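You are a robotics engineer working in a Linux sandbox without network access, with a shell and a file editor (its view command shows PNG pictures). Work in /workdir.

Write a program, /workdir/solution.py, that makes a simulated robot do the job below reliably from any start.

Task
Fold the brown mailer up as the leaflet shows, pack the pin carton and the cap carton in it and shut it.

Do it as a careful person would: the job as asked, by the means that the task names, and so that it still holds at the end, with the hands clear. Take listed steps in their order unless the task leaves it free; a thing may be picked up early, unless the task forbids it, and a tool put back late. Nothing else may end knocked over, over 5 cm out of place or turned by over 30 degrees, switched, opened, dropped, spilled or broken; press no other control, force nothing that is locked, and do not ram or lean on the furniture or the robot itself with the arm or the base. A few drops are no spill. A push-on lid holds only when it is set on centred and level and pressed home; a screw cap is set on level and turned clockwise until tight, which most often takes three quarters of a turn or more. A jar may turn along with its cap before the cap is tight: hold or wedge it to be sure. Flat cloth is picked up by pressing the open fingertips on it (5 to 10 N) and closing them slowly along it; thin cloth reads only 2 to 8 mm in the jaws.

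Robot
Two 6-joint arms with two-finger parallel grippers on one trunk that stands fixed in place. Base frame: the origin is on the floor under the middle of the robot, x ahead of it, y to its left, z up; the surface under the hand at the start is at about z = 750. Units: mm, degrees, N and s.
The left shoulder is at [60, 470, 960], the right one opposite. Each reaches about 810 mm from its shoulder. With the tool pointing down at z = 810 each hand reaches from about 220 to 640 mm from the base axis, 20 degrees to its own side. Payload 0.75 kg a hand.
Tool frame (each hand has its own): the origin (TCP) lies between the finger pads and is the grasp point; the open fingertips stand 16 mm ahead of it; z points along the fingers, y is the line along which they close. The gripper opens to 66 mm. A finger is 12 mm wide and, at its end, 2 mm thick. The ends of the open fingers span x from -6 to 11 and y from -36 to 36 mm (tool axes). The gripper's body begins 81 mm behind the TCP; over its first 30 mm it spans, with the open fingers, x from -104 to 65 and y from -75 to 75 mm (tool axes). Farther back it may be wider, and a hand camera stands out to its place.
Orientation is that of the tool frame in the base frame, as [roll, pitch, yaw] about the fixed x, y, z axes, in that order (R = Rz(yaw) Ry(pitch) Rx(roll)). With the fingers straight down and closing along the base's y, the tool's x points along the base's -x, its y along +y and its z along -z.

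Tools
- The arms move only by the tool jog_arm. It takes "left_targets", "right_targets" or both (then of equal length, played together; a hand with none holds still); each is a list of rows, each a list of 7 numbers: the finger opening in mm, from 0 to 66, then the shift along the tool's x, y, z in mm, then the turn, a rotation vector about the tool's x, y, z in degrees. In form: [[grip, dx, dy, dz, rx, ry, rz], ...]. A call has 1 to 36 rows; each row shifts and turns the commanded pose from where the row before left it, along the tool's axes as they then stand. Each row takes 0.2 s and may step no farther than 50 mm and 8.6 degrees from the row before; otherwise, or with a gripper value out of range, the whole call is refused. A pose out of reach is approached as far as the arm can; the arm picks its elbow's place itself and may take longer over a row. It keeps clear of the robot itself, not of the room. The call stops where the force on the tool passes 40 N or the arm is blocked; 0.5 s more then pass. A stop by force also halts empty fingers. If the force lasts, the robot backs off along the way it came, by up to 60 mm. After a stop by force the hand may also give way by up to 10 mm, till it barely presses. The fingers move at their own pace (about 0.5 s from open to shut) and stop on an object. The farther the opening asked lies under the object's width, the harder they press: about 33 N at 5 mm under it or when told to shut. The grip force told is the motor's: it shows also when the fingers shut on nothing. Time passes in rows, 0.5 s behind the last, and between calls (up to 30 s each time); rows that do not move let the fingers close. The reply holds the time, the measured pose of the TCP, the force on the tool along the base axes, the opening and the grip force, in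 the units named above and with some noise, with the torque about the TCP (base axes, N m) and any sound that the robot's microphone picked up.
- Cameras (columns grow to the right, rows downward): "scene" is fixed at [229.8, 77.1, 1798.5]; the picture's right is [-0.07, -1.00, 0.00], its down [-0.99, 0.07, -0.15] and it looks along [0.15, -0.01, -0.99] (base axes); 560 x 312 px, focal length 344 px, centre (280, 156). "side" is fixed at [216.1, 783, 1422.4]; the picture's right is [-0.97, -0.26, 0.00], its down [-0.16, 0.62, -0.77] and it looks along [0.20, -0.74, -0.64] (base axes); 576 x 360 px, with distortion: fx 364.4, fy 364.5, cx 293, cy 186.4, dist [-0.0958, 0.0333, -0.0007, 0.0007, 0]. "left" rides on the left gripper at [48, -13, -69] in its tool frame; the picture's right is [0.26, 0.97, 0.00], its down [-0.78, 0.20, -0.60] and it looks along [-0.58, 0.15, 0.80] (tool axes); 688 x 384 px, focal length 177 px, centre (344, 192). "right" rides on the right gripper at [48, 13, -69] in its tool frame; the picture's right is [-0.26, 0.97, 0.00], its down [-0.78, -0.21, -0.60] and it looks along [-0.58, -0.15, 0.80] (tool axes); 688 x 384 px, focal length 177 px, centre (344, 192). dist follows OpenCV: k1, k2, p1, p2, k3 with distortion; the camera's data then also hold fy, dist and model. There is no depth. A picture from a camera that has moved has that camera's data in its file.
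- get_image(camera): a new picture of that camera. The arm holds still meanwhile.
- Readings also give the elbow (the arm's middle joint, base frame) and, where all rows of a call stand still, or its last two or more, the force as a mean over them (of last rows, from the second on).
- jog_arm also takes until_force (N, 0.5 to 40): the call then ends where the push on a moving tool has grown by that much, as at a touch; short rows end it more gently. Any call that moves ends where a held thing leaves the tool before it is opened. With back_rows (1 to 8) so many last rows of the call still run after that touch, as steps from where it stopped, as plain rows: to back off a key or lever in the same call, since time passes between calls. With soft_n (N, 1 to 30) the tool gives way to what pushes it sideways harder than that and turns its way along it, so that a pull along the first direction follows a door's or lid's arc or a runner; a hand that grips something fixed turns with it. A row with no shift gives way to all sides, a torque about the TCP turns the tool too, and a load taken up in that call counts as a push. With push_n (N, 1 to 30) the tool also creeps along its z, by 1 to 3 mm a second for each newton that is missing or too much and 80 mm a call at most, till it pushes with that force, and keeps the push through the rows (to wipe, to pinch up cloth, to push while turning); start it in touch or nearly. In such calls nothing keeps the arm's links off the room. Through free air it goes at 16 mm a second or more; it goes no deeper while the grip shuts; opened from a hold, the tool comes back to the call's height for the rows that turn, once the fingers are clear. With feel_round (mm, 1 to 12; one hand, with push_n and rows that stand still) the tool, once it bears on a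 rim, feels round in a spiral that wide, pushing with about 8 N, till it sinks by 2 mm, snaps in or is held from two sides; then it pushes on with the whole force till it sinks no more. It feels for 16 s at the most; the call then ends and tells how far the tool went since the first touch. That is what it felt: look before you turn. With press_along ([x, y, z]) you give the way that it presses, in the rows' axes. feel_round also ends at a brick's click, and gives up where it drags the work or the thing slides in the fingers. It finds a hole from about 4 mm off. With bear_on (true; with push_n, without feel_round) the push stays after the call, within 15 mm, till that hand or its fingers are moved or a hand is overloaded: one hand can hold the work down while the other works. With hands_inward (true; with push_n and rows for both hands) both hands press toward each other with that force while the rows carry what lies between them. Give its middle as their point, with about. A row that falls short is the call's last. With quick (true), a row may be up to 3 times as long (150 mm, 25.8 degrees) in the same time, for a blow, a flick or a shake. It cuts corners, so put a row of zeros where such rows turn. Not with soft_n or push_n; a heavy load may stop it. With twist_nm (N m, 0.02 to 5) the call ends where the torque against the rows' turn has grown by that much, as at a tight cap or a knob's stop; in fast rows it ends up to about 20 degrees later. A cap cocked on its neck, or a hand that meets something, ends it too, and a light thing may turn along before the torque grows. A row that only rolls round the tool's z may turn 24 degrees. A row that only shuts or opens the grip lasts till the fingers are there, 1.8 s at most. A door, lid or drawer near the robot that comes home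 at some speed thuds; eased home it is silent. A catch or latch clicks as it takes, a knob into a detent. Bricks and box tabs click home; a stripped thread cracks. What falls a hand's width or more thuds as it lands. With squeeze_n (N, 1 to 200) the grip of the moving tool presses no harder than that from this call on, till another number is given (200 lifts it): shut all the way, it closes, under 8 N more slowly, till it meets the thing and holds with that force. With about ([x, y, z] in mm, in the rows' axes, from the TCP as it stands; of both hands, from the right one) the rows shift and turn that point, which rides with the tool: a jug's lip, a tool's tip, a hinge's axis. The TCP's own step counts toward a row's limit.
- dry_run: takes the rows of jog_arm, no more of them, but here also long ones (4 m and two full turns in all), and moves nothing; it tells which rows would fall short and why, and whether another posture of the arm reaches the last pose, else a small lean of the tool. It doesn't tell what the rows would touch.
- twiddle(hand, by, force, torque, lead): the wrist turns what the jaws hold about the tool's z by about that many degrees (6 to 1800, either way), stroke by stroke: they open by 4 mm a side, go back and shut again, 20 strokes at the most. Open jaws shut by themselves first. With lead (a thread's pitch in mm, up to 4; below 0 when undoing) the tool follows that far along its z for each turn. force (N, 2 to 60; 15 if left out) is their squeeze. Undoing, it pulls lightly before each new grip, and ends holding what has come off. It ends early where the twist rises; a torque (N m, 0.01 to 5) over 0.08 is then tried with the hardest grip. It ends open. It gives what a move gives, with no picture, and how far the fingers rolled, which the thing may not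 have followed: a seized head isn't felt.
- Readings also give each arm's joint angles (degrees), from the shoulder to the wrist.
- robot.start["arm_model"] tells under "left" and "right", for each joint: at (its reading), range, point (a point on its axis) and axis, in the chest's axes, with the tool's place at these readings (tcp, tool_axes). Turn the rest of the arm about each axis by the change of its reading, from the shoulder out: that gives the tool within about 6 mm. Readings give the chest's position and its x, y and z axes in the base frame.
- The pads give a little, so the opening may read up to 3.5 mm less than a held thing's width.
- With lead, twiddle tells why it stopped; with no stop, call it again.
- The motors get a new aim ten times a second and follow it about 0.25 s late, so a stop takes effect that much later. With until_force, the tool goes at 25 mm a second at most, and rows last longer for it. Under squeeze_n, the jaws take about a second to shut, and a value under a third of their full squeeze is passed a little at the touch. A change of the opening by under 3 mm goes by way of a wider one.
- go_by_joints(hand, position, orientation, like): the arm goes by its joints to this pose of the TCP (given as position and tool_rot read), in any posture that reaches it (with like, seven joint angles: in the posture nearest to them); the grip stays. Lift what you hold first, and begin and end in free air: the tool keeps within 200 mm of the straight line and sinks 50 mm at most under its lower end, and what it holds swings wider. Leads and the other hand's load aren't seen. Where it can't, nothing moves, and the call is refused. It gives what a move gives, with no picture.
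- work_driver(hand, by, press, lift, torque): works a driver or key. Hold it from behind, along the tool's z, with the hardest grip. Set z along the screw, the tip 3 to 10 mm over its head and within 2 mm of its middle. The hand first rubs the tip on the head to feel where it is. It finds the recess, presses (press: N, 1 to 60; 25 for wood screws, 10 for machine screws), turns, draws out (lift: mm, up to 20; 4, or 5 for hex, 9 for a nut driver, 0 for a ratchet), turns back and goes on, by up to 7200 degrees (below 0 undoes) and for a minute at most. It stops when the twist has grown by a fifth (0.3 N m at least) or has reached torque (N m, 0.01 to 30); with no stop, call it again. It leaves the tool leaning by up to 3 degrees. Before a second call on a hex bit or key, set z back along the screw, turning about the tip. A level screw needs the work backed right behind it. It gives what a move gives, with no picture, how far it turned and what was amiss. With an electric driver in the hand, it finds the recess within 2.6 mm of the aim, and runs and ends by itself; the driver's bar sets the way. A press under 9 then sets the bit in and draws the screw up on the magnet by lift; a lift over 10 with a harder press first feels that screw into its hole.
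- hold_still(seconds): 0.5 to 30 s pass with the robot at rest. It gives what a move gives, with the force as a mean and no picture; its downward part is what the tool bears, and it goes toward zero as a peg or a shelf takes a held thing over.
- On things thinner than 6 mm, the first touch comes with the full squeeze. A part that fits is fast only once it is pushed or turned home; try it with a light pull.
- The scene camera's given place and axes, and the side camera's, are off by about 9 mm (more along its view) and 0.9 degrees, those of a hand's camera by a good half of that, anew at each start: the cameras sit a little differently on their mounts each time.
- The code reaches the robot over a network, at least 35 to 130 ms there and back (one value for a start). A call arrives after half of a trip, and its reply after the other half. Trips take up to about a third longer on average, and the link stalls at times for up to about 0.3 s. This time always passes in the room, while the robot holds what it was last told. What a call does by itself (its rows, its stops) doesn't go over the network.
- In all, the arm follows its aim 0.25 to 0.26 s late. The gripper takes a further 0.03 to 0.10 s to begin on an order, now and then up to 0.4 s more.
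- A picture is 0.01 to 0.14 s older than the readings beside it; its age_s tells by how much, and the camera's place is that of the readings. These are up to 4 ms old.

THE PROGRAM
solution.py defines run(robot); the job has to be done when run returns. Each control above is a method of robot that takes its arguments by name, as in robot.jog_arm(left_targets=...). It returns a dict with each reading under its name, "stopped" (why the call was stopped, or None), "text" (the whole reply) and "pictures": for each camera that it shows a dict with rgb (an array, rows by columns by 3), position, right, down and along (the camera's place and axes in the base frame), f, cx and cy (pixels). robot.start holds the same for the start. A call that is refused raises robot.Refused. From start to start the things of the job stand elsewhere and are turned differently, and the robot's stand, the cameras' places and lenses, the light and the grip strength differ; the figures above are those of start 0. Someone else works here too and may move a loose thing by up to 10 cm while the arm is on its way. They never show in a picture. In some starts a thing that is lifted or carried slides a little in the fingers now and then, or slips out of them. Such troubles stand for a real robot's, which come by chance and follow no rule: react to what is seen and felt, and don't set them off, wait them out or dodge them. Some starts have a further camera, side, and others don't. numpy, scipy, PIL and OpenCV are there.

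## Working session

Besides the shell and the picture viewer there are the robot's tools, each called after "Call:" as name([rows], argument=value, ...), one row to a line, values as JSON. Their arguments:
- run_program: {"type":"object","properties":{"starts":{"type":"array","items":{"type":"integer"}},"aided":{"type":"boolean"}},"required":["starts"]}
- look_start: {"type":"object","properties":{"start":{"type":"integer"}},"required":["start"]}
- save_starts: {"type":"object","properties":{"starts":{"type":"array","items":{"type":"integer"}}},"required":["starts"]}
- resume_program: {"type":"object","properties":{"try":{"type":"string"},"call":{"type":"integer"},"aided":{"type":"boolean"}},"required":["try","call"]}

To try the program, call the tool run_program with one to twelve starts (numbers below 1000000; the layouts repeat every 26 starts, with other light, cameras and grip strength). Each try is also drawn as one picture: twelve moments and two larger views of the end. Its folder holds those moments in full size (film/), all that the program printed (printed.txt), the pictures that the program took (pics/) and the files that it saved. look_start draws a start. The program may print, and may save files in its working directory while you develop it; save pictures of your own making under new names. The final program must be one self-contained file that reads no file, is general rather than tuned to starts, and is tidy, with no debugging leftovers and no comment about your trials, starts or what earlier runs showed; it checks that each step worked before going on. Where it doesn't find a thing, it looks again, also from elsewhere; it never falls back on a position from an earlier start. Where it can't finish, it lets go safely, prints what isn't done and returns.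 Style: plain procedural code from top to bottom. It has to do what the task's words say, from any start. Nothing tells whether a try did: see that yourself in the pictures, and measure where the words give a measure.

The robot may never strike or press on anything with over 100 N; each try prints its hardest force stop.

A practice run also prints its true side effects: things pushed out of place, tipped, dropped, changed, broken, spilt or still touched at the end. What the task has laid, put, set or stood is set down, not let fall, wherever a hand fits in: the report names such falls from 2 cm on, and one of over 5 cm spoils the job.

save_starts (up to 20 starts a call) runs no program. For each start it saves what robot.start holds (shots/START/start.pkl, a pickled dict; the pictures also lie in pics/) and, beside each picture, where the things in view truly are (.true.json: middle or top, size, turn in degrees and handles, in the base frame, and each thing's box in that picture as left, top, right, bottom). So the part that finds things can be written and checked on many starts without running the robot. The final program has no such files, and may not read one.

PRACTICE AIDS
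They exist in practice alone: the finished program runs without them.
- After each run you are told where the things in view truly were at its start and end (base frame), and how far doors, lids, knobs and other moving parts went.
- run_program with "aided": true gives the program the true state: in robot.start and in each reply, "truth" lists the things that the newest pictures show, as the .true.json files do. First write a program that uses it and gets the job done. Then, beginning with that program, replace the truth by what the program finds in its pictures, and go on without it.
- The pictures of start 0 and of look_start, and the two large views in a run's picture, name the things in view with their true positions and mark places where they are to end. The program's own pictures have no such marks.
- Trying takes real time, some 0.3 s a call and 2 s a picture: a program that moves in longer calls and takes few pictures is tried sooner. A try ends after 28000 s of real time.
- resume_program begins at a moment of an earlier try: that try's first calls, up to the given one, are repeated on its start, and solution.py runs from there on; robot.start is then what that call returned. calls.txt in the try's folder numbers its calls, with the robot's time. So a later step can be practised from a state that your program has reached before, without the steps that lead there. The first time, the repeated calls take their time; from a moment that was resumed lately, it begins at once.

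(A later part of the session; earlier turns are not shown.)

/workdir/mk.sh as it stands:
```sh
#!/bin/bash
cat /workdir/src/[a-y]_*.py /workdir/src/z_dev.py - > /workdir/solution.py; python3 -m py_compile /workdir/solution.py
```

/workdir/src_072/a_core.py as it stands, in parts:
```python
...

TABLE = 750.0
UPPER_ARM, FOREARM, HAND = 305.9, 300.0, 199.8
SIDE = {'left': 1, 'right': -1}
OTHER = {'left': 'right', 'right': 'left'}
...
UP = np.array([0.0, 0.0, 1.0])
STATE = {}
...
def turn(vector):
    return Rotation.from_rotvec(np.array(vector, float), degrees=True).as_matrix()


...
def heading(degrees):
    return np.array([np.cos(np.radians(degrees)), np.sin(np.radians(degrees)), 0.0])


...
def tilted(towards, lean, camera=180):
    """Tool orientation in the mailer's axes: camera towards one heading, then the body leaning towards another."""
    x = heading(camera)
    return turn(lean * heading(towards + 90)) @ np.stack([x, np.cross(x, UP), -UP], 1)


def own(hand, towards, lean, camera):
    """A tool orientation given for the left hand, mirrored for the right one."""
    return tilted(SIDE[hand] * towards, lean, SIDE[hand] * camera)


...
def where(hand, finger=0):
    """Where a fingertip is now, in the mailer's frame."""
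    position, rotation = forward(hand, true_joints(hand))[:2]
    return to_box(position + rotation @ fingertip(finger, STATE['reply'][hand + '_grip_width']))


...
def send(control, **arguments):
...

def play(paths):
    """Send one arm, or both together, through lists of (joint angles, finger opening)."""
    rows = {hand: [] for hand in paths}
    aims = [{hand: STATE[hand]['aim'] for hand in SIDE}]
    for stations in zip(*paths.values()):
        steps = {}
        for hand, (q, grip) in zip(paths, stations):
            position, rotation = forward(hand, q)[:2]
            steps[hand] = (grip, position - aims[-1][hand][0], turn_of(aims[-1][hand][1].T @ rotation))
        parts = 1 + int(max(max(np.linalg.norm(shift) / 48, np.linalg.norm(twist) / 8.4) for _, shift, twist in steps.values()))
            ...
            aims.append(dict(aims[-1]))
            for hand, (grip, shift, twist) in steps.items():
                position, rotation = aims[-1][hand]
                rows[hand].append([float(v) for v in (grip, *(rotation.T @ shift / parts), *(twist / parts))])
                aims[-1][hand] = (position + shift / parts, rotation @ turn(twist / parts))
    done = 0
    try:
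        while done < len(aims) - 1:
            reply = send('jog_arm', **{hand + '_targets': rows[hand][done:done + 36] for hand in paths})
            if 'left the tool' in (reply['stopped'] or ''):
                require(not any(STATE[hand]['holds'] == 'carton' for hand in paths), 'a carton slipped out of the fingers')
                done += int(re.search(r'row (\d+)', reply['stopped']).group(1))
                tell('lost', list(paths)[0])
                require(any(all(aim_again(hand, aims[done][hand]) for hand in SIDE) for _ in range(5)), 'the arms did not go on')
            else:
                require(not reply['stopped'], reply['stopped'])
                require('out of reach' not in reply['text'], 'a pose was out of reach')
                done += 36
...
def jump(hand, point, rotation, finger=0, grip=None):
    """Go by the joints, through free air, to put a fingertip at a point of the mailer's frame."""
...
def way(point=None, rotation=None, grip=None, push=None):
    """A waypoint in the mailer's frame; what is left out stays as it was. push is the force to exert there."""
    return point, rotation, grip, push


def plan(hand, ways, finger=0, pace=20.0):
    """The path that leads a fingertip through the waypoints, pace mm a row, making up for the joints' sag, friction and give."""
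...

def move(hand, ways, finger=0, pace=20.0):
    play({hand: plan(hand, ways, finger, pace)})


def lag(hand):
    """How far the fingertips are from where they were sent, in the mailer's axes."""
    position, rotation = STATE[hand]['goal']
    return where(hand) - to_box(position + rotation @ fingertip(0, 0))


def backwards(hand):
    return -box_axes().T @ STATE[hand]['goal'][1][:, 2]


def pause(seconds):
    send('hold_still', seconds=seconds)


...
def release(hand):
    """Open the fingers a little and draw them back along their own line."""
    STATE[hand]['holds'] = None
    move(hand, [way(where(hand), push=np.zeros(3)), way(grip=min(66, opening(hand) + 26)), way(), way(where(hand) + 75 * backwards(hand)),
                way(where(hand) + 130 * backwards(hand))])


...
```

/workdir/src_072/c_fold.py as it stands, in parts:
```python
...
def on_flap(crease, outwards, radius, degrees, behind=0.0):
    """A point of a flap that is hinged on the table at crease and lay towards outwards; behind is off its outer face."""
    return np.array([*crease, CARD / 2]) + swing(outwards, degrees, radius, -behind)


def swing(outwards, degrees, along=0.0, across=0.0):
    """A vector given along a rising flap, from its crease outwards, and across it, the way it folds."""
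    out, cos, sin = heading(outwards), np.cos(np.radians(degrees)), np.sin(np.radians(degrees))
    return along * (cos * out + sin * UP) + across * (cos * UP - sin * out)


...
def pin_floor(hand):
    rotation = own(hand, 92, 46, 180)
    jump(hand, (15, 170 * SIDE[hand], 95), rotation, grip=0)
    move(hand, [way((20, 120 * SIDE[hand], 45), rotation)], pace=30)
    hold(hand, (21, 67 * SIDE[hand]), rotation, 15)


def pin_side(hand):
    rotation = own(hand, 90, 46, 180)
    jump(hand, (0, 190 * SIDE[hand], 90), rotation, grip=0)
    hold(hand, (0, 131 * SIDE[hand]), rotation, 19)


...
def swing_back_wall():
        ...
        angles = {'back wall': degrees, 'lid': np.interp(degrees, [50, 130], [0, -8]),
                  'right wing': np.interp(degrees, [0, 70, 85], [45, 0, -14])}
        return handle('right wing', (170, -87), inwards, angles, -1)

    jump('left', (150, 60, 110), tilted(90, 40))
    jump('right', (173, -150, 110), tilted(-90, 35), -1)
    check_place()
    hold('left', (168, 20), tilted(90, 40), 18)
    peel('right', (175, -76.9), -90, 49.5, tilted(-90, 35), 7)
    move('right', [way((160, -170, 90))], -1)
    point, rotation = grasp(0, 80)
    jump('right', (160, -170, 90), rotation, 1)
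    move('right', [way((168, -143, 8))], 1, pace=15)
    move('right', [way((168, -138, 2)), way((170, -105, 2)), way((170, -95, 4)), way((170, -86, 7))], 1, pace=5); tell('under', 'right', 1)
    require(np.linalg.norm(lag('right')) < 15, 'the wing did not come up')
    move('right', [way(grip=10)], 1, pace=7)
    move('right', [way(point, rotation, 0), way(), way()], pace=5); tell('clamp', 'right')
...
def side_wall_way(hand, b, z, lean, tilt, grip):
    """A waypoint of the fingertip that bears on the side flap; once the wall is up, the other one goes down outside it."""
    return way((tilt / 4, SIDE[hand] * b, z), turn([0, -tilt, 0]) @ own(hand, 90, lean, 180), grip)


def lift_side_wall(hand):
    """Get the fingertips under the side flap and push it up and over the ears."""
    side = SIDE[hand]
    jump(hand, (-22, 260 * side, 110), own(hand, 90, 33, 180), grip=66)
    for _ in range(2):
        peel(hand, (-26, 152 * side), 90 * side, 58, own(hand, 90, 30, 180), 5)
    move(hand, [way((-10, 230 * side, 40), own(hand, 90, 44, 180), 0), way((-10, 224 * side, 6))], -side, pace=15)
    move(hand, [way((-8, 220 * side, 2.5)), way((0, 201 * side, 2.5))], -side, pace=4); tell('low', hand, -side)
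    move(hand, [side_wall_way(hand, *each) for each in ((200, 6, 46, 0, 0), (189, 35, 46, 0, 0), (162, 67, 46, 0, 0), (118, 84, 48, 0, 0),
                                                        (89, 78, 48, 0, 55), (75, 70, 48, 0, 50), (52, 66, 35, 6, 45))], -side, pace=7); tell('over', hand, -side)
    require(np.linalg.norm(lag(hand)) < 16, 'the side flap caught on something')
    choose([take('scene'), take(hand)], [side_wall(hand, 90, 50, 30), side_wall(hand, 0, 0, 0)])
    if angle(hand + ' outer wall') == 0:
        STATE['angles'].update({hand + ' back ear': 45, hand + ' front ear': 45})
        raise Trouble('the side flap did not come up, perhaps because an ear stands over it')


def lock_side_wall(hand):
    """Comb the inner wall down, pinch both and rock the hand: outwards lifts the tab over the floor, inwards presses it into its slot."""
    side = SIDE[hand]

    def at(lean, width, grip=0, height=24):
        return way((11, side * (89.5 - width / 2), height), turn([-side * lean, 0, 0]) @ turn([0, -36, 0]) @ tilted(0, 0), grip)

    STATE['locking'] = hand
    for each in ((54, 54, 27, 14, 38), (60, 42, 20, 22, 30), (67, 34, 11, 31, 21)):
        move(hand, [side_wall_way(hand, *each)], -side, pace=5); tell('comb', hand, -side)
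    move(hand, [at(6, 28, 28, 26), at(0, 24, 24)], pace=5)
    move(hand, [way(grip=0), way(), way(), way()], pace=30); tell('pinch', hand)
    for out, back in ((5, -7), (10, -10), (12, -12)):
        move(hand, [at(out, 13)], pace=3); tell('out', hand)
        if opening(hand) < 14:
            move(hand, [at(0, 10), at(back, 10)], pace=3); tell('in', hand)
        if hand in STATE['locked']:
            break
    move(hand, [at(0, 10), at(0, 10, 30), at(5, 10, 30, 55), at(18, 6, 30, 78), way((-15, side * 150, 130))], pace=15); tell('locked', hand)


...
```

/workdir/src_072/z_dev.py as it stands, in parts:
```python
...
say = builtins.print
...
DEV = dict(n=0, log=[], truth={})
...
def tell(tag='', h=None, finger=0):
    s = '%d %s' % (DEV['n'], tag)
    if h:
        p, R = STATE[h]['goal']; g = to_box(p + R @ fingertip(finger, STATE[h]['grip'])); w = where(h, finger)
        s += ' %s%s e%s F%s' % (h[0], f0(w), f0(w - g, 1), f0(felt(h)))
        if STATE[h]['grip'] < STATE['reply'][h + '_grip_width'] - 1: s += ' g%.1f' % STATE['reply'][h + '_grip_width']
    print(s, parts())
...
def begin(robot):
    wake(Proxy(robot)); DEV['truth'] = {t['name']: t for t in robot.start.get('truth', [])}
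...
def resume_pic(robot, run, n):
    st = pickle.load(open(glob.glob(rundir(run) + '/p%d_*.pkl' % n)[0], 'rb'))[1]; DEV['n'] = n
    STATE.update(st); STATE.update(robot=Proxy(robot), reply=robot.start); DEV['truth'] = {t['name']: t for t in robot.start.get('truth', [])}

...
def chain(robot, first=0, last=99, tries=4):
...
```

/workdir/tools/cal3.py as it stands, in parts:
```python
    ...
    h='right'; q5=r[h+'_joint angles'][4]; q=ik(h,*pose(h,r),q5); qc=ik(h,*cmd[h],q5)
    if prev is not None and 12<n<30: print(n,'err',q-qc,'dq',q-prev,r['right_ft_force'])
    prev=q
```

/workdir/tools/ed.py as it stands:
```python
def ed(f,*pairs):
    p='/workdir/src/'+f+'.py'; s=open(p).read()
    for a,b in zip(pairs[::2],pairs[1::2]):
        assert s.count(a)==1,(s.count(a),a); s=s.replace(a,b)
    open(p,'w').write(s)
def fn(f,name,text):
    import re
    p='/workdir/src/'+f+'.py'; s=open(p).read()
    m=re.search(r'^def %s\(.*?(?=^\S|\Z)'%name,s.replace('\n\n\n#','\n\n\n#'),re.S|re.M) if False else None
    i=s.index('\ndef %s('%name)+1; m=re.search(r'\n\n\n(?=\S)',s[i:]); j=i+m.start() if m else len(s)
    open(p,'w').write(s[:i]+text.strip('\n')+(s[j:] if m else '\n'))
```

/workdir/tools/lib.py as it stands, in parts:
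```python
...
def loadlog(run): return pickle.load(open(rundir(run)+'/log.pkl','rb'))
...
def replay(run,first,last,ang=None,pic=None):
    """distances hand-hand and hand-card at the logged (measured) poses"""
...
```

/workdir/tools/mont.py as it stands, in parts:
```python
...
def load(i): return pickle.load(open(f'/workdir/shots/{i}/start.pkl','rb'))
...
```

Call:
resume_program(try="072_start29", call=296, aided=true)

```text
start 29: the program ran to its end; ended at 792 s after 20 calls; force stops 0; side effects: sample mailer front is still touched; picture: runs/073_start29/film.png
truly, at the start (base frame, mm): brown mailer middle [359.0, -51.0, 751.0], turned -94.0 degrees; pin carton middle [306.0, 294.0, 758.0], turned 57.0 degrees; brown mailer inside top [363.0, -51.0, 753.0], turned -94.0 degrees; cap carton middle [465.0, -283.0, 759.0], turned 7.0 degrees; brown mailer right inner wall middle [347.0, -234.0, 751.0], turned to -0.0 degrees (shut 90.0, open 0.0); brown mailer right wall top middle [349.0, -202.0, 751.0], turned to -0.0 degrees (shut 90.0, open 0.0); brown mailer right outer wall middle [351.0, -169.0, 751.0], turned to -0.0 degrees (shut 90.0, open 0.0); brown mailer right front ear middle [273.0, -153.0, 751.0], turned to -0.0 degrees (shut 90.0, open 0.0); brown mailer right back ear middle [431.0, -163.0, 751.0], turned to 0.0 degrees (shut 90.0, open 0.0); brown mailer right lid wing middle [513.0, -160.0, 751.0], turned to 0.0 degrees (shut 90.0, open 0.0); brown mailer front wall middle [278.0, -46.0, 751.0], turned to 0.0 degrees (shut 90.0, open 0.0); brown mailer back wall middle [440.0, -56.0, 751.0], turned to -0.0 degrees (shut 90.0, open 0.0); brown mailer left wall top middle [368.0, 99.0, 751.0], turned to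 -0.0 degrees (shut 90.0, open 0.0); brown mailer left inner wall middle [370.0, 131.0, 751.0], turned to -0.0 degrees (shut 90.0, open 0.0); brown mailer left outer wall middle [366.0, 67.0, 751.0], turned to -0.0 degrees (shut 90.0, open 0.0); brown mailer left front ear middle [286.0, 61.0, 751.0], turned to -0.0 degrees (shut 90.0, open 0.0)
truly, at the end (base frame, mm): brown mailer middle [376.0, -5.0, 752.0], turned -91.0 degrees; pin carton middle [476.0, 311.0, 758.0], turned 13.0 degrees; brown mailer inside top [380.0, -5.0, 753.0], turned -91.0 degrees; cap carton middle [464.0, -318.0, 759.0], turned -40.0 degrees; brown mailer front wall middle [324.0, -4.0, 781.0], turned to 89.4 degrees (shut 90.0, open 0.0); brown mailer left front ear middle [348.0, 81.0, 780.0], turned to 89.4 degrees (shut 90.0, open 0.0); brown mailer left inner wall middle [377.0, 77.0, 781.0], turned to 86.3 degrees (shut 90.0, open 0.0); brown mailer left outer wall middle [377.0, 84.0, 781.0], turned to 89.5 degrees (shut 90.0, open 0.0); brown mailer left wall top middle [377.0, 81.0, 810.0], turned to 93.0 degrees (shut 90.0, open 0.0); brown mailer left back ear middle [408.0, 80.0, 781.0], turned to 89.4 degrees (shut 90.0, open 0.0); brown mailer right lid wing middle [433.0, -104.0, 861.0], turned to -2.4 degrees (shut 90.0, open 0.0); brown mailer right wall top middle [375.0, -90.0, 811.0], turned to 80.4 degrees (shut 90.0, open 0.0); brown mailer back wall middle [430.0, -5.0, 781.0], turned to 86.1 degrees (shut 90.0, open 0.0); brown mailer right front ear middle [346.0, -89.0, 780.0], turned to 89.4 degrees (shut 90.0, open 0.0); brown mailer right inner wall middle [375.0, -86.0, 783.0], turned to 98.8 degrees (shut 90.0, open 0.0); brown mailer right outer wall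 middle [375.0, -93.0, 781.0], turned to 89.6 degrees (shut 90.0, open 0.0)
truly, parts that move: brown mailer right inner wall turns from 90 (shut) to 0 (open) degrees: -0 at the start, -0.3 to 108.3 on the way, 98.8 at the end; brown mailer right wall top turns from 90 (shut) to 0 (open) degrees: -0 at the start, -0.6 to 99.1 on the way, 80.4 at the end; brown mailer right outer wall turns from 90 (shut) to 0 (open) degrees: -0 at the start, -1.5 to 90.4 on the way, 89.6 at the end; brown mailer right front ear turns from 90 (shut) to 0 (open) degrees: -0 at the start, -13 to 145.8 on the way, 89.4 at the end; brown mailer right back ear turns from 90 (shut) to 0 (open) degrees: 0 at the start, -27.8 to 147 on the way, 89.5 at the end; brown mailer right lid wing turns from 90 (shut) to 0 (open) degrees: 0 at the start, -12.2 to 56.1 on the way, -2.4 at the end; brown mailer front wall turns from 90 (shut) to 0 (open) degrees: 0 at the start, 0 to 141.1 on the way, 89.4 at the end; brown mailer back wall turns from 90 (shut) to 0 (open) degrees: -0 at the start, -0 to 148.2 on the way, 86.1 at the end
296 start r(6 -73 59) e(3.2 -2.1 6.3) F(1 0 1) [0 -3 1 y-1] Rin=10 Rlidw=-2 Rout=90 Rtop=64
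297 comb r(4 -53 62) e(0.8 0.9 8.5) F(1 0 1) g39.5 [0 -3 2 y-1] Rin=10 Rlidw=-2 Rout=89 Rtop=85
298 comb r(7 -60 51) e(1.8 0.3 9.0) F(1 -0 3) [0 -4 1 y-1] Rin=23 Rlidw=-2 Rout=90 Rtop=99
299 lost r(12 -78 39) e(3.1 0.7 7.1) F(2 3 -0) g23.3 [1 -4 2 y-2] Rin=51 Rlidw=-2 Rout=89 Rtop=97
302 comb r(11 -66 38) e(3.2 0.7 4.0) F(1 1 -0) [1 -3 1 y-2] Rin=58 Rlidw=-2 Rout=89 Rtop=98
304 pinch r(12 -77 27) e(0.9 0.8 2.8) F(-2 -3 3) g19.9 [1 -3 1 y-2] Rin=74 Rlidw=-2 Rout=90 Rtop=89
305 lost r(12 -83 35) e(0.5 1.8 -1.2) F(-1 -1 2) [1 -4 2 y-2] Rin=107 Rlidw=-2 Rout=90 Rtop=70
308 open r(11 -84 36) e(-0.1 0.2 0.3) F(1 0 -1) [0 -4 2 y-3] Rin=107 Rlidw=-2 Rout=90 Rtop=70
310 light 6 r(10 -84 37) e(-0.6 0.3 0.5) F(1 0 1) g9.4 [0 -4 2 y-3] Rin=108 Rlidw=-2 Rout=90 Rtop=72
   # 311 heard: click
311 shear r(11 -84 35) e(0.4 0.9 3.3) F(-2 -2 2) g9.5 [0 -4 1 y-3] Rin=100 Rlidw=-2 Rout=90 Rtop=80
312 shear r(12 -84 34) e(1.3 0.6 6.1) F(0 -1 3) g9.5 [0 -4 1 y-3] Rin=100 Rlidw=-2 Rout=90 Rtop=80
313 shear r(13 -84 31) e(2.3 1.0 6.7) F(-0 -3 4) g9.5 [0 -4 1 y-3] Rin=100 Rlidw=-2 Rout=90 Rtop=80
314 shear r(14 -84 27) e(2.5 0.9 7.0) F(-2 -2 3) g9.5 [0 -4 1 y-3] Rin=100 Rlidw=-2 Rout=90 Rtop=80
316 locked r(-15 -149 129) e(0.3 1.1 -0.7) F(1 2 -1) [0 -4 2 y-3] Rin=99 Rlidw=-2 Rout=90 Rtop=80
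```

```bash
cd /workdir; cat > /tmp/t74.py <<'E'
def squeeze(hand, force):
    send('jog_arm', squeeze_n=force, **{hand + '_targets': [[float(STATE[hand]['grip']), 0, 0, 0, 0, 0, 0]]})
def badpeel(hand, crease, outwards, length, rotation, force, top):
    out = heading(outwards)
    finger = -1 if rotation[2, 1] > 0 else 1
    edge = on_flap(crease, outwards, length + 1, 0)
    move(hand, [way(edge + 10 * out + 30 * UP, rotation, 66)], finger, pace=35)
    move(hand, [way(edge + 10 * out + 6 * UP)], finger, pace=12)
    move(hand, [way(edge + 9 * out - UP, push=-3 * UP)], finger, pace=3); tell('down', hand, finger)
    bias = (where(hand, finger) - edge)[2] * UP
    move(hand, [way(edge + bias, push=-3 * UP - 2.5 * out), way(push=-2.5 * UP - (force + 1.5) * out)], finger, pace=3); tell('edge', hand, finger)
    bias += np.clip((where(hand, finger) - edge) @ out, -4, 4) * out
    move(hand, [way(edge + bias), way(edge + bias + 4 * UP, push=-force * out)], finger, pace=1)
    for each in range(8, top, 8):
        move(hand, [way(on_flap(crease, outwards, length + 1, each) + bias, push=swing(outwards, each, -force, 1))], finger, pace=2.5); tell('peel %d'%each, hand, finger)
    pause(2)
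    move(hand, [way(push=np.zeros(3)), way(on_flap(crease, outwards, length + 18, 36))], finger, pace=10); tell('set', hand, finger)
def trial(robot):
    resume_pic(robot,'72.29',274); DEV['hide']=('left','ear','back','front','wing')
    hand='right'; side=-1
    tell('start',hand)
    def at(lean, width, grip=0, height=24):
        return way((11, side * (89.5 - width / 2), height), turn([-side * lean, 0, 0]) @ turn([0, -36, 0]) @ tilted(0, 0), grip)
    jump(hand, (-22, 260 * side, 110), own(hand, 90, 33, 180), grip=66)
    badpeel(hand, (-26, 152 * side), 90 * side, 58, own(hand, 90, 30, 180), 5, 66)
    move(hand, [way((-10, 230 * side, 40), own(hand, 90, 44, 180), 0), way((-10, 224 * side, 6))], -side, pace=15)
    move(hand, [way((-8, 220 * side, 2.5)), way((0, 201 * side, 2.5))], -side, pace=4); tell('low', hand, -side)
    for each in ((200, 6, 46, 0, 0), (189, 35, 46, 0, 0), (175,51,46,0,0),(162, 67, 46, 0, 0), (140,76,47,0,0),(118, 84, 48, 0, 0),(89, 78, 48, 0, 55), (75, 70, 48, 0, 50), (52, 66, 35, 6, 45)):
        move(hand, [side_wall_way(hand, *each)], -side, pace=7); tell('over', hand, -side)
    say(open('log.txt').read())
E
./mk.sh < /tmp/t74.py
```

```text
(no output)
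```

Call:
resume_program(try="072_start29", call=274, aided=true)

```text
start 29: the program ran to its end; ended at 758 s after 27 calls; force stops 0; side effects: sample mailer front is still touched; sample mailer right inner is still touched; picture: runs/074_start29/film.png
truly, at the start (base frame, mm): brown mailer middle [359.0, -51.0, 751.0], turned -94.0 degrees; pin carton middle [306.0, 294.0, 758.0], turned 57.0 degrees; brown mailer inside top [363.0, -51.0, 753.0], turned -94.0 degrees; cap carton middle [465.0, -283.0, 759.0], turned 7.0 degrees; brown mailer right inner wall middle [347.0, -234.0, 751.0], turned to -0.0 degrees (shut 90.0, open 0.0); brown mailer right wall top middle [349.0, -202.0, 751.0], turned to -0.0 degrees (shut 90.0, open 0.0); brown mailer right outer wall middle [351.0, -169.0, 751.0], turned to -0.0 degrees (shut 90.0, open 0.0); brown mailer right front ear middle [273.0, -153.0, 751.0], turned to -0.0 degrees (shut 90.0, open 0.0); brown mailer right back ear middle [431.0, -163.0, 751.0], turned to 0.0 degrees (shut 90.0, open 0.0); brown mailer right lid wing middle [513.0, -160.0, 751.0], turned to 0.0 degrees (shut 90.0, open 0.0); brown mailer front wall middle [278.0, -46.0, 751.0], turned to 0.0 degrees (shut 90.0, open 0.0); brown mailer back wall middle [440.0, -56.0, 751.0], turned to -0.0 degrees (shut 90.0, open 0.0); brown mailer left wall top middle [368.0, 99.0, 751.0], turned to -0.0 degrees (shut 90.0, open 0.0); brown mailer left inner wall middle [370.0, 131.0, 751.0], turned to -0.0 degrees (shut 90.0, open 0.0); brown mailer left outer wall middle [366.0, 67.0, 751.0], turned to -0.0 degrees (shut 90.0, open 0.0); brown mailer left front ear middle [286.0, 61.0, 751.0], turned to -0.0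 degrees (shut 90.0, open 0.0)
truly, at the end (base frame, mm): brown mailer middle [376.0, -4.0, 752.0], turned -89.0 degrees; pin carton middle [476.0, 311.0, 758.0], turned 13.0 degrees; brown mailer inside top [380.0, -4.0, 753.0], turned -89.0 degrees; cap carton middle [464.0, -318.0, 759.0], turned -40.0 degrees; brown mailer right wall top middle [377.0, -89.0, 812.0], turned to 65.3 degrees (shut 90.0, open 0.0); brown mailer right inner wall middle [377.0, -58.0, 820.0], turned to 10.4 degrees (shut 90.0, open 0.0); brown mailer front wall middle [325.0, -5.0, 781.0], turned to 89.8 degrees (shut 90.0, open 0.0); brown mailer right outer wall middle [377.0, -93.0, 781.0], turned to 90.2 degrees (shut 90.0, open 0.0); brown mailer right back ear middle [408.0, -89.0, 781.0], turned to 89.7 degrees (shut 90.0, open 0.0); brown mailer left front ear middle [346.0, 80.0, 780.0], turned to 89.4 degrees (shut 90.0, open 0.0); brown mailer right front ear middle [348.0, -90.0, 780.0], turned to 89.7 degrees (shut 90.0, open 0.0); brown mailer right lid wing middle [436.0, -102.0, 860.0], turned to -2.4 degrees (shut 90.0, open 0.0); brown mailer left inner wall middle [375.0, 77.0, 781.0], turned to 86.2 degrees (shut 90.0, open 0.0); brown mailer left outer wall middle [375.0, 84.0, 781.0], turned to 89.5 degrees (shut 90.0, open 0.0); brown mailer left wall top middle [375.0, 81.0, 810.0], turned to 93.1 degrees (shut 90.0, open 0.0); brown mailer left back ear middle [406.0, 81.0, 781.0], turned to 89.4 degrees (shut 90.0, open 0.0)
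truly, parts that move: brown mailer right inner wall turns from 90 (shut) to 0 (open) degrees: -0 at the start, -0.3 to 11 on the way, 10.4 at the end; brown mailer right wall top turns from 90 (shut) to 0 (open) degrees: -0 at the start, -0.6 to 65.3 on the way, 65.3 at the end; brown mailer right outer wall turns from 90 (shut) to 0 (open) degrees: -0 at the start, -1.5 to 90.5 on the way, 90.2 at the end; brown mailer right front ear turns from 90 (shut) to 0 (open) degrees: -0 at the start, -13 to 145.8 on the way, 89.7 at the end; brown mailer right back ear turns from 90 (shut) to 0 (open) degrees: 0 at the start, -27.8 to 147 on the way, 89.7 at the end; brown mailer right lid wing turns from 90 (shut) to 0 (open) degrees: 0 at the start, -12.2 to 56.1 on the way, -2.4 at the end; brown mailer front wall turns from 90 (shut) to 0 (open) degrees: 0 at the start, 0 to 141.1 on the way, 89.8 at the end; brown mailer back wall turns from 90 (shut) to 0 (open) degrees: -0 at the start, -0 to 148.2 on the way, 86.1 at the end
274 start r(8 -228 202) e(-2.2 -2.9 2.4) F(-2 -0 -1) [-3 -5 2 y-2] lid=2
278 down r(-27 -221 1) e(-1.0 -0.7 0.4) F(0 1 2) [-3 -5 2 y-2] 
279 edge r(-29 -211 1) e(-3.1 0.0 -0.2) F(0 -12 -2) [-3 -5 1 y-2] 
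281 peel 8 r(-32 -203 12) e(-6.0 7.3 3.1) F(1 -1 -1) [-2 -4 2 y-2] Rin=4 Rout=6 Rtop=4
282 peel 16 r(-34 -199 19) e(-8.4 10.1 2.4) F(0 -2 -2) [-2 -4 2 y-2] Rin=5 Rout=9 Rtop=6
283 peel 24 r(-35 -195 27) e(-8.9 10.8 2.8) F(-1 -1 -1) [-2 -4 2 y-2] Rin=7 Rout=12 Rtop=8
284 peel 32 r(-34 -192 35) e(-8.4 10.4 2.6) F(-0 -1 -2) [-2 -4 2 y-2] Rin=8 Rout=15 Rtop=9
285 peel 40 r(-34 -188 40) e(-8.3 8.9 0.9) F(-1 -1 -1) [-2 -4 2 y-2] Rin=9 Rout=17 Rtop=10
286 peel 48 r(-34 -186 44) e(-7.9 5.9 -0.4) F(-1 -2 -1) [-2 -4 2 y-2] Rin=9 Rout=20 Rtop=10
287 peel 56 r(-33 -181 49) e(-7.3 3.8 -0.9) F(-2 -1 -1) [-2 -4 2 y-2] Rin=10 Rout=22 Rtop=11
288 peel 64 r(-32 -174 53) e(-6.1 3.7 -0.9) F(0 -2 -1) [-2 -4 2 y-2] Rin=10 Rout=25 Rtop=11
290 set r(-25 -212 47) e(0.7 1.1 0.5) F(2 2 -0) [-2 -4 2 y-2] Rout=9
292 low r(-1 -205 2) e(-1.5 -4.4 -0.8) F(-3 -3 1) [-2 -4 2 y-2] Rout=9
293 over r(1 -204 7) e(1.0 -3.7 0.6) F(-1 -4 1) [-1 -4 2 y-1] Rout=11
294 over r(3 -194 35) e(2.7 -5.4 -0.1) F(1 -3 -1) [-1 -4 1 y-1] Rin=7 Rout=17 Rtop=8
295 over r(5 -181 52) e(4.5 -6.0 0.9) F(0 -4 -0) [-1 -4 2 y-1] Rin=11 Rout=24 Rtop=11
296 over r(3 -167 68) e(2.6 -4.6 1.5) F(0 -5 2) [-1 -4 1 y-1] Rin=11 Rout=34 Rtop=12
297 over r(0 -144 77) e(0.4 -3.7 0.7) F(-1 -2 -0) [-1 -4 2 y-1] Rin=8 Rout=47 Rtop=12
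298 over r(0 -121 85) e(0.2 -3.3 1.0) F(1 -1 -0) [-1 -4 2 y-1] Rin=6 Rout=64 Rtop=10
299 over r(1 -92 79) e(0.5 -3.2 1.5) F(-2 -2 1) [-1 -4 2 y-1] Rin=4 Rout=86 Rtop=8
300 over r(2 -80 73) e(2.3 -4.5 2.8) F(-1 -4 2) [-1 -3 1 y-1] Rin=9 Rout=90 Rtop=30
301 over r(5 -54 72) e(3.1 -2.1 6.3) F(2 -0 2) [-1 -3 2 y-1] Rin=10 Rout=90 Rtop=65
```

```bash
cd /workdir; grep -n -A9 'mark s6 ' runs/072_start24/log.txt | cut -c1-60 | tail -3; grep -E '^[0-9]+ (down|edge|peel|set|low) l' runs/072_start24/log.txt | cut -c1-150 | head -13;  grep -E '^[0-9]+ (down|edge|peel|set|low) l' runs/072_start33/log.txt | cut -c1-150 | head -13; W=200 ./lg 72.31 3 4 'zzz' | sed -n 8,22p | cut -c1-110; sed -n 136,143p runs/072_start31/calls.txt | cut -c1-100; cat tools/lib.py | head -40
```

```text
101-227 peel l(-35 180 45) e(-8.6 -7.1 0.6) F(-1 -0 -2) [-3 
102-229 set l(-24 213 47) e(2.3 -0.6 1.3) F(1 -1 -0) [-3 -4 
103-232 down l(-26 223 1) e(-0.3 2.6 0.6) F(0 -1 -0) [-3 -4 
224 down l(-26 222 0) e(-0.1 2.1 -0.2) F(0 0 4) [-4 -2 2 y1] Lbe=84 Lfe=82 Rbe=85 Rfe=83 b=91 f=89
225 edge l(-32 206 2) e(-5.8 -5.2 1.8) F(0 6 0) [-4 -2 2 y1] Lbe=84 Lfe=82 Rbe=85 Rfe=83 b=91 f=89
227 peel l(-35 180 45) e(-8.6 -7.1 0.6) F(-1 -0 -2) [-3 -4 2 y1] Lbe=84 Lfe=82 Rbe=85 Rfe=83 b=91 f=89
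229 set l(-24 213 47) e(2.3 -0.6 1.3) F(1 -1 -0) [-3 -4 2 y1] Lbe=84 Lfe=82 Rbe=85 Rfe=83 b=91 f=89
232 down l(-26 223 1) e(-0.3 2.6 0.6) F(0 -1 -0) [-3 -4 2 y1] Lbe=84 Lfe=82 Rbe=85 Rfe=83 b=91 f=89
233 edge l(-34 204 2) e(-7.6 -6.7 1.6) F(0 6 1) [-3 -4 2 y1] Lbe=84 Lfe=82 Rbe=85 Rfe=83 b=91 f=89
235 peel l(-33 179 47) e(-7.1 -8.1 2.4) F(1 -1 0) [-3 -4 2 y1] Lbe=84 Lfe=82 Lin=1 Rbe=85 Rfe=83 b=91 f=89
237 set l(-26 214 49) e(0.0 0.1 3.1) F(0 0 0) [-3 -4 2 y1] Lbe=84 Lfe=82 Lin=1 Rbe=85 Rfe=83 b=91 f=89
239 low l(1 208 3) e(0.8 6.7 0.1) F(-1 3 -1) [-3 -4 2 y1] Lbe=84 Lfe=82 Rbe=85 Rfe=83 b=91 f=89
291 down l(-25 222 1) e(0.7 1.7 0.3) F(0 0 2) [-4 -2 2 y1] Lbe=84 Lfe=83 Lin=6 Ltop=6 Rbe=85 Rfe=83 b=91 f=88
292 edge l(-36 199 3) e(-9.5 -12.5 2.1) F(-0 -0 -1) [-4 -2 2 y1] Lbe=84 Lfe=83 Lin=6 Ltop=6 Rbe=85 Rfe=83 b=91 f=88
294 peel l(-32 181 44) e(-6.5 -6.9 -0.7) F(1 1 1) [-4 -2 2 y1] Lbe=84 Lfe=83 Lin=16 Lout=12 Ltop=17 Rbe=85 Rfe=83 b=91 f=88
296 set l(-25 213 46) e(1.4 -0.2 -0.1) F(2 -1 -1) [-4 -3 2 y1] Lbe=84 Lfe=83 Lin=8 Ltop=8 Rbe=85 Rfe=83 b=91 f=89
240 down l(-24 224 0) e(1.7 3.6 -0.0) F(0 0 0) [-5 3 2 y1] Lbe=86 Lfe=80 Rbe=85 Rfe=86 b=92 f=88
241 edge l(-28 207 2) e(-1.9 -4.3 1.6) F(1 8 0) [-4 2 2 y1] Lbe=86 Lfe=80 Rbe=85 Rfe=86 b=92 f=88
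243 peel l(-31 180 46) e(-5.4 -7.3 1.6) F(0 0 -1) [-4 1 2 y1] Lbe=86 Lfe=80 Rbe=85 Rfe=86 b=92 f=89
245 set l(-23 213 48) e(3.0 -0.1 1.9) F(2 -1 -0) [-4 1 2 y1] Lbe=86 Lfe=80 Rbe=85 Rfe=86 b=92 f=88
248 down l(-25 224 -0) e(1.4 4.1 -0.5) F(0 1 -2) [-4 1 2 y1] Lbe=86 Lfe=80 Rbe=85 Rfe=86 b=92 f=88
249 edge l(-31 205 1) e(-4.5 -5.6 1.6) F(-2 6 0) [-4 1 2 y1] Lbe=86 Lfe=80 Rbe=85 Rfe=86 b=92 f=89
251 peel l(-32 180 45) e(-6.0 -7.4 1.3) F(0 -0 -2) [-4 1 2 y1] Lbe=86 Lfe=80 Rbe=85 Rfe=86 b=92 f=89
253 set l(-24 215 48) e(2.2 1.3 2.0) F(0 -1 0) [-4 1 2 y1] Lbe=86 Lfe=80 Rbe=85 Rfe=86 b=92 f=89
255 low l(3 209 2) e(2.5 7.9 -0.5) F(-0 3 0) [-4 1 2 y2] Lfe=80 Rbe=85 Rfe=86 Rlidw=-1 b=92 f=88
307 down l(-26 222 -0) e(-0.2 1.6 -0.4) F(-2 2 4) [-4 2 2 y2] Lbe=86 Lfe=84 Lin=6 Ltop=9 Rbe=84 Rfe=86 b=92 f=88
308 edge l(-37 196 1) e(-10.8 -15.0 0.8) F(-1 0 0) [-4 2 2 y2] Lbe=86 Lfe=84 Lin=6 Ltop=9 Rbe=84 Rfe=86 b=92 f=89
310 peel l(-32 180 41) e(-6.0 -7.5 -2.5) F(0 0 -2) [-4 2 2 y2] Lbe=86 Lfe=84 Lin=15 Lout=10 Ltop=21 Rbe=84 Rfe=86 b=92 f=89
312 set l(-25 212 45) e(0.9 -1.6 -1.4) F(3 -2 -1) [-4 2 2 y2] Lbe=86 Lfe=84 Lin=8 Ltop=12 Rbe=84 Rfe=86 b=92 f=89
131 pinch lid l(55 59 108) e(-0.2 0.8 -2.0) F(-1 1 -0) g1.9 [0 1 2 y0] Lbe=-16 Lfe=1 Ltop=1 Rbe=-16 b=88 lid=2
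134 tipped l(118 60 90) e(0.7 2.2 2.1) F(1 -0 0) g1.9 [9 1 20 y0 t21] Lbe=-9 Lfe=1 Ltop=1 b=76
135 under r(-93 24 15) e(-1.0 0.5 2.5) F(0 2 0) [9 1 20 y0 t20] Lbe=-9 Lfe=1 Ltop=1 b=75
136 lowered l(68 60 108) e(2.9 2.1 -0.6) F(3 -1 -0) g1.9 [7 1 12 y0 t10] Lbe=-12 Lfe=1 Ltop=1 b=95
!! raise the front wall: stopped in row 6 (left hand): the force on the tool passed its limit at 40 N (the rea
142  [8 4 3 y2] Lbe=-12 Ltop=1 Rbe=-12 b=85 f=14
151 LOC s (425.9 10.9 2.5) sh0.99 {b=83 f=5} [-2 0 1 y-1] 
153 LOC s (425.9 10.9 2.5) sh0.99 {b=83 f=5} [-2 0 1 y-1] Lbe=-12 b=84 f=6
155 pinch lid l(64 58 109) e(0.4 0.1 -0.5) F(-0 -0 -1) g2.1 [0 0 2 y-1] Lbe=-12 Rbe=-12 b=84 f=6
156 slid l(64 60 108) e(0.8 1.8 -1.7) F(-1 -1 2) g2.1 [1 2 2 y0] Lbe=-12 Rbe=-12 b=84 f=6
158 LOC s (418.7 6.4 0.4) sh0.99 {b=83 f=5} [-2 1 1 y0] Lbe=-12 b=84 f=6
161 LOC s+r (419.4 6.3 0.3) sh1.00 {b=82 Lbe=-10 Lw=4 lid=3 Rbe=-10} [-2 1 1 y0] Lbe=-12 Rbe=-12
163 LOC s (418.9 6.4 0.3) sh1.00 {b=82 lid=3} [-2 1 1 y0] Lbe=-12 Rbe=-12
165 pinch lid l(63 58 109) e(-0.2 0.3 -0.5) F(-3 1 -0) g2.0 [0 1 2 y0] Lbe=-12 Rbe=-12 b=84 f=6 lid=1
168 tipped l(125 59 85) e(2.6 0.6 2.3) F(6 -2 1) g2.0 [10 1 25 y0 t26] Lbe=-7 b=76 f=6
136 321.3 s jog_arm
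137 324.7 s jog_arm
138 328.2 s jog_arm
139 329.8 s jog_arm
140 331.2 s jog_arm
141 332.7 s jog_arm
142 334.4 s jog_arm
143 337.6 s jog_arm
import glob,pickle,sys
exec(''.join(open(f).read() for f in sorted(glob.glob('/workdir/src/[a-z]_*.py'))))
def loadlog(run): return pickle.load(open(rundir(run)+'/log.pkl','rb'))
def loadpic(run,n):
    r,st=pickle.load(open(glob.glob(rundir(run)+'/p%d_*.pkl'%n)[0],'rb')); STATE.clear(); STATE.update(st); name=list(r['pictures'])[0]
    DEV['truth']={t['name']:t for t in r.get('truth',[])}
    return prepare(name,r['pictures'][name])
_t=open('/workdir/tools/clear.py').read().split('\n',2)[2]; exec(_t[:_t.index('def check(')])
from scipy.spatial import cKDTree
def replay(run,first,last,ang=None,pic=None):
    """distances hand-hand and hand-card at the logged (measured) poses"""
    pics=sorted(int(f.split('/p')[-1].split('_')[0]) for f in glob.glob(rundir(run)+'/p*_*.pkl'))
    for n,k,h,r in loadlog(run):
        if not first<=n<=last: continue
        nx=[p for p in pics if p>n]
        st=pickle.load(open(glob.glob(rundir(run)+'/p%d_*.pkl'%(pic or (nx[0] if nx else pics[-1])))[0],'rb'))[1]
        STATE.update(st); STATE.update(h); STATE['reply']=r
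        B={}
        for hand in SIDE:
            p,R,J,_=forward(hand,true_joints(hand)); B[hand]={k:v@R.T+p for k,v in body(opening(hand)).items()}
            ball=np.vstack([np.eye(3),-np.eye(3)])*35; B[hand]['arm']=(np.linspace(J[3],J[2],8)[:,None]+ball).reshape(-1,3)
        d=sorted((cKDTree(Q).query(P)[0].min(),a,b) for a,P in B['left'].items() for b,Q in B['right'].items())
        s='%d hh '%n+' '.join('%s/%s %d'%(a,b,x) for x,a,b in d[:3] if x<30)
        angles={**STATE['angles'],**{t['name'][13:].replace('lid wing','wing'):t['now'] for t in r.get('truth',[]) if 'now' in t}}
        poses=panel_poses(ang or angles)
        for hand in SIDE:
            hits=[]
            for k,P in B[hand].items():
                if k[0]=='t': continue
                P=(P-[*STATE['box'][:2],TABLE])@box_axes()
                for nm,o in OUTLINES.items():
                    x=plate_dist((P-poses[nm][1])@poses[nm][0],o).min()
                    if x<6: hits.append('%s/%s %d'%(k,nm.replace('left ','L').replace('right ','R'),x))
            s+=' | %s %s F%s '%(hand[0],f0(where(hand)),f0(felt(hand)))+', '.join(hits)
        print(s)
```

```bash
cd /workdir; python3 - <<'E'
import glob,re,pickle,numpy as np
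rows={}
for d in sorted(glob.glob('runs/07[12]_start*')+glob.glob('runs/067_start*')):
    st=0;seen={}
    for l in open(d+'/log.txt'):
        m=re.match(r'== mark s(\d+)',l)
        if m: st=int(m.group(1))+1
        m=re.match(r'(\d+) (hold|press) ([lr])\((\S+) (\S+) (\S+)\) e\((\S+) (\S+) (\S+)\) F\((\S+) (\S+) (\S+)\)',l)
        if m:
            a=float(m.group(4));b=float(m.group(5))
            key=(st,m.group(2),m.group(3),'wing' if a>140 else 'drag' if a>60 else 'side' if abs(b)>110 else 'in')
            rows.setdefault(key,[]).append((np.linalg.norm([float(m.group(i)) for i in (10,11,12)]),float(m.group(9))))
for k,v in sorted(rows.items()):
    v=np.array(v); print(k,len(v),np.percentile(v[:,0],[0,10,50,90,100]).round(), np.percentile(v[:,1],[0,50,100]).round(1))
# largest force readings by step
big=[]
for d in sorted(glob.glob('runs/07[12]_start*')):
    marks=[int(m) for m in re.findall(r'== mark s\d+ call (\d+)',open(d+'/log.txt').read())]
    best={}
    for n,k,h,r in pickle.load(open(d+'/log.pkl','rb')):
        s=sum(n>m for m in marks)
        for hand in ('left','right'):
            best[s,hand]=max(best.get((s,hand),0),np.linalg.norm(r[hand+'_ft_force']))
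    big.append(best)
for s in range(14): print(s,*[np.percentile([b.get((s,h),0) for b in big],[50,90,100]).round() for h in ('left','right')])
E
```

```text
(3, 'hold', 'l', 'drag') 47 [ 8. 10. 13. 15. 16.] [-0.7  1.   3.4]
(3, 'hold', 'l', 'side') 37 [25. 26. 29. 33. 35.] [-0.4  0.9  2.7]
(3, 'hold', 'l', 'wing') 36 [18. 19. 21. 23. 25.] [-1.4  1.   3.6]
(3, 'hold', 'r', 'drag') 47 [ 7. 10. 13. 15. 18.] [-2.2  0.2  3.7]
(4, 'hold', 'l', 'in') 36 [14. 15. 16. 18. 19.] [-0.6  1.6  3.5]
(5, 'press', 'l', 'in') 37 [12. 14. 16. 18. 20.] [-2.   0.3  2.4]
(6, 'press', 'r', 'in') 36 [13. 14. 16. 18. 19.] [-2.2 -0.4  1.9]
(7, 'press', 'r', 'in') 2 [15. 15. 15. 16. 16.] [-0.1  0.2  0.5]
(8, 'press', 'l', 'in') 43 [13. 14. 16. 18. 20.] [-1.9 -0.1  1.5]
(11, 'press', 'r', 'in') 34 [15. 15. 16. 17. 19.] [-2.3 -0.2  2.5]
(12, 'press', 'l', 'in') 34 [15. 15. 16. 17. 19.] [-2.3  0.1  3.3]
0 [5. 6. 7.] [5. 6. 6.]
1 [4. 6. 7.] [3. 3. 4.]
2 [2. 3. 3.] [3. 5. 7.]
3 [30. 33. 35.] [16. 17. 18.]
4 [17. 19. 20.] [10. 11. 13.]
5 [18. 19. 20.] [4. 4. 7.]
6 [ 4.  8. 15.] [18. 19. 20.]
7 [10. 12. 15.] [20. 21. 22.]
8 [21. 22. 23.] [11. 13. 19.]
9 [5. 7. 7.] [3. 3. 5.]
10 [2. 2. 3.] [5. 6. 6.]
11 [4. 4. 5.] [17. 18. 20.]
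12 [17. 18. 20.] [4. 4. 5.]
13 [15. 17. 18.] [7. 7. 8.]
```

```bash
cd /workdir; python3 - <<'E'
exec(open('tools/lib.py').read())
replay('72.31',136,143,pic=129)
for n,k,h,r in loadlog('72.31'):
    if 140<=n<=142: print(n,r['left_ft_force'],r['left_joint angles'],r['left_position'],r['right_ft_force'])
E
W=200 ./lg 72.33 3 4 'zzz' | grep -E 'lowered|hold' | cut -c1-110;  W=200 ./lg 72.31 3 4 'zzz' | grep -E 'lowered|hold' | cut -c1-110
```

```text
136 hh  | l (67 60 108) F(3 -1 -0) f+1/Lwing 0 | r (-63 24 29) F(0 1 0) 
137 hh  | l (72 224 158) F(3 0 -1)  | r (-63 24 29) F(1 1 -1) 
138 hh  | l (17 171 92) F(4 -1 -1)  | r (-63 24 29) F(0 1 -1) 
139 hh  | l (16 122 45) F(-1 1 1)  | r (-63 24 29) F(0 1 0) 
140 hh  | l (17 87 30) F(-1 1 -0)  | r (-63 24 29) F(1 1 -0) 
141 hh  | l (24 69 13) F(1 0 2) f-1/Lwing 5 | r (-63 24 29) F(1 1 -1) 
142 hh  | l (24 70 7) F(1 -0 3) motor/Lwing 3 | r (-69 24 28) F(-2 -1 -1) 
143 hh  | l (23 161 107) F(3 -1 -1)  | r (-69 24 28) F(-0 0 1) 
140 [-1.2, 1.0, -0.3] [31.3, 39.1, 0.0, 100.1, 72.6, 38.6, -27.6] [429.5, 105.8, 785.6] [0.6, 0.6, -0.2]
141 [1.0, 0.2, 2.4] [32.8, 43.2, 0.0, 96.3, 74.9, 37.2, -28.4] [436.5, 88.5, 768.2] [0.6, 1.2, -1.0]
142 [0.5, -0.2, 3.2] [32.9, 43.8, 0.0, 96.1, 74.3, 36.8, -30.4] [435.8, 89.1, 763.1] [-1.7, -1.3, -0.9]
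152 lowered l(63 62 110) e(3.5 3.9 0.3) F(3 -0 0) g1.9 [4 5 10 y1 t9] Lbe=-18 Lfe=1 Ltop=1 b=96
158 hold l(22 71 3) e(1.2 4.3 0.0) F(2 -4 15) [4 5 2 y1] Lbe=-18 Lfe=1 Ltop=1 Rbe=-18 b=88 f=21
136 lowered l(68 60 108) e(2.9 2.1 -0.6) F(3 -1 -0) g1.9 [7 1 12 y0 t10] Lbe=-12 Lfe=1 Ltop=1 b=95
170 lowered l(75 60 108) e(2.6 1.5 -0.2) F(2 -1 -1) g2.0 [5 2 10 y0 t9] Lbe=-12 b=89 f=6
176 hold l(22 69 6) e(1.1 1.6 3.4) F(-0 -2 18) [4 2 1 y0] Lbe=-12 Rbe=-12 b=86 f=22
```

```bash
cd /workdir; python3 - <<'E'
exec(open('/workdir/tools/ed.py').read())
ed('a_core','def play(paths):\n    """Send one arm, or both together, through lists of (joint angles, finger opening)."""','def play(paths, **options):\n    """Send one arm, or both together, through lists of (joint angles, finger opening)."""',
 "for hand in paths})\n            if 'left the tool'","for hand in paths}, **options)\n            if 'left the tool'",
 'def move(hand, ways, finger=0, pace=20.0):\n    play({hand: plan(hand, ways, finger, pace)})','def move(hand, ways, finger=0, pace=20.0, **options):\n    play({hand: plan(hand, ways, finger, pace)}, **options)',
 "                way(where(hand) + 130 * backwards(hand))])","                way(where(hand) + 130 * backwards(hand))], squeeze_n=FULL_SQUEEZE)",
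 "TABLE = 750.0\n","TABLE = 750.0\nFULL_SQUEEZE = 200\n")
fn('c_fold','peel','''def peel(hand, crease, outwards, length, rotation, force, limit):
    """Bend a flat flap up a little: the lower fingertip slides along the table, leans on its edge and lifts it by friction.

    Beyond limit degrees it goes on only if it has slipped under the flap."""
    out = heading(outwards)
    finger = -1 if rotation[2, 1] > 0 else 1
    edge = on_flap(crease, outwards, length + 1, 0)
    move(hand, [way(edge + 10 * out + 30 * UP, rotation, 66)], finger, pace=35)
    move(hand, [way(edge + 10 * out + 6 * UP)], finger, pace=12)
    move(hand, [way(edge + 9 * out - UP, push=-6 * UP)], finger, pace=3); tell('down', hand, finger)
    bias = (where(hand, finger) - edge)[2] * UP
    move(hand, [way(edge + 9 * out + bias, push=-3 * UP), way(edge + bias, push=-3 * UP - 2.5 * out),
                way(push=-2.5 * UP - (force + 1.5) * out)], finger, pace=3); tell('edge', hand, finger)
    bias += np.clip((where(hand, finger) - edge) @ out, -4, 4) * out
    move(hand, [way(edge + bias), way(edge + bias + 4 * UP, push=-force * out)], finger, pace=1)
    arc = {each: way(on_flap(crease, outwards, length + 1, each) + bias, push=swing(outwards, each, -force, 1)) for each in range(8, 49, 4)}
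    move(hand, [arc[each] for each in arc if each <= limit], finger, pace=2.5); tell('peel', hand, finger)
    if limit < max(arc) and lag(hand) @ swing(outwards, limit, -1) > 4:
        move(hand, [arc[each] for each in arc if each > limit], finger, pace=2.5); tell('high', hand, finger)
    pause(2)
    move(hand, [way(push=np.zeros(3)), way(on_flap(crease, outwards, length + 18, 36))], finger, pace=10); tell('set', hand, finger)
''')
ed('c_fold',"tilted(-90, 35), 7)","tilted(-90, 35), 7, 48)","own(hand, 90, 30, 180), 5)","own(hand, 90, 30, 180), 5, 28)",
 "rotation, 19)","rotation, 17)","(21, 67 * SIDE[hand])","(21, 71 * SIDE[hand])",
'''    for out, back in ((5, -7), (10, -10), (12, -12)):''','''    for out, back in ((5, -7), (10, -10)):''',
'''            break
    move(hand, [at(0, 10), at(0, 10, 30), at(5, 10, 30, 55), at(18, 6, 30, 78), way((-15, side * 150, 130))], pace=15); tell('locked', hand)''',
'''            break
    for squeeze in (7, 11, 15):
        if hand not in STATE['locked']:
            move(hand, [way(push=np.zeros(3)), at(0, 10, 16), at(0, 10, 16, 38)], pace=5)
            move(hand, [way(grip=0)] + 6 * [way()], squeeze_n=squeeze); tell('shear0', hand)
            move(hand, [way(at(0, 10)[0] + 4 * UP, push=-1.3 * squeeze * UP)], pace=1.5); tell('shear', hand)
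    move(hand, [way(push=np.zeros(3)), at(0, 10), at(0, 10, 30), at(5, 10, 30, 55), at(18, 6, 30, 78), way((-15, side * 150, 130))],
         pace=15, squeeze_n=FULL_SQUEEZE); tell('locked', hand)''',
'''inwards presses it into its slot."""''','''inwards presses it into its slot.

    If that falls short, a light pinch that slides downwards draws the inner wall along."""''')
E
grep -n "lid_slope" src/e_shut.py; sed -n '/^def shut_lid/,$p' src/e_shut.py; sed -n '/^def lid_slope/,/^$/p' src/e_shut.py
cat > /tmp/t75.py <<'E'
good_peel = peel
def peel(hand, crease, outwards, length, rotation, force, limit):
    if limit == 48 or DEV.get('bad'+hand): return good_peel(hand, crease, outwards, length, rotation, force, limit)
    DEV['bad'+hand] = 1
    out = heading(outwards)
    edge = on_flap(crease, outwards, length + 1, 0)
    for lean in (30, 24, 30, 18, 35):
        rotation = own(hand, 90, lean, 180)
        finger = -1 if rotation[2, 1] > 0 else 1
        move(hand, [way(edge + 10 * out + 30 * UP, rotation, 66)], finger, pace=35)
        move(hand, [way(edge + 10 * out + 6 * UP)], finger, pace=12)
        move(hand, [way(edge + 9 * out - UP, push=-6 * UP)], finger, pace=3); tell('down', hand, finger)
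        bias = (where(hand, finger) - edge)[2] * UP
        move(hand, [way(edge + 9 * out + bias, push=-3 * UP), way(edge + bias, push=-3 * UP - 2.5 * out), way(push=-2.5 * UP - (force + 1.5) * out)], finger, pace=3); tell('edge', hand, finger)
        bias += np.clip((where(hand, finger) - edge) @ out, -4, 4) * out
        move(hand, [way(edge + bias), way(edge + bias + 4 * UP, push=-force * out)], finger, pace=1)
        def arc(a, b): move(hand, [way(on_flap(crease, outwards, length + 1, each) + bias, push=swing(outwards, each, -force, 1)) for each in range(a, b + 1, 4)], finger, pace=2.5); tell('peel', hand, finger)
        arc(8, 16)
        if lag(hand) @ swing(outwards, 16, -1) < 4:
            arc(20, 60); pause(2)
            move(hand, [way(push=np.zeros(3)), way(on_flap(crease, outwards, length + 18, 36))], finger, pace=10); tell('set', hand, finger)
            return
        move(hand, [way(push=np.zeros(3)), way(on_flap(crease, outwards, length + 18, 12))], finger, pace=10)
def trial(robot):
    begin(robot); chain(robot,0,9,3)
E
./mk.sh < /tmp/t75.py
```

```text
82:def lid_slope():
100:        if slope > lid_slope() - 4:
110:    held = lid_slope() < 36
114:    point, rotation, grip, _ = straddle(lid_slope(), angle('tuck flap'), 20, 110)
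116:    move('right', [straddle(lid_slope(), angle('tuck flap'), 20)], pace=15); tell('round', 'right')
117:    start = max(6, lid_slope())
137:        jump('right', *at(lid_slope(), 0, 66, 70)[:2], rear, 66)
138:    move('right', [at(max(77, lid_slope()), 12, 54), at(84, 0, 66)], rear, pace=4); tell('82', 'right', rear)
151:    if lid_slope() < 61:
153:    if lid_slope() < 85:
156:    require(lid_slope() >= 85, 'it does not stay shut')
def shut_lid():
    stands = [[{'lid': lid, 'tuck flap': tuck} for lid in (0, 15, 30, 42, 52) for tuck in (60, 73)]
              + [{'lid': lid, 'tuck flap': tuck} for lid, tuck in ((66, 102), (78, 97), (90, 90))]]
    for hand in SIDE:
        free_hand(hand)
    locate('right', stands)
    if lid_slope() < 61:
        lower_lid()
    if lid_slope() < 85:
        press_lid()
        locate('right', stands)
    require(lid_slope() >= 85, 'it does not stay shut')
def lid_slope():
    """How far the lid has come down: 0 is upright, 90 is shut."""
    return angle('back wall') + angle('lid') - 90
```

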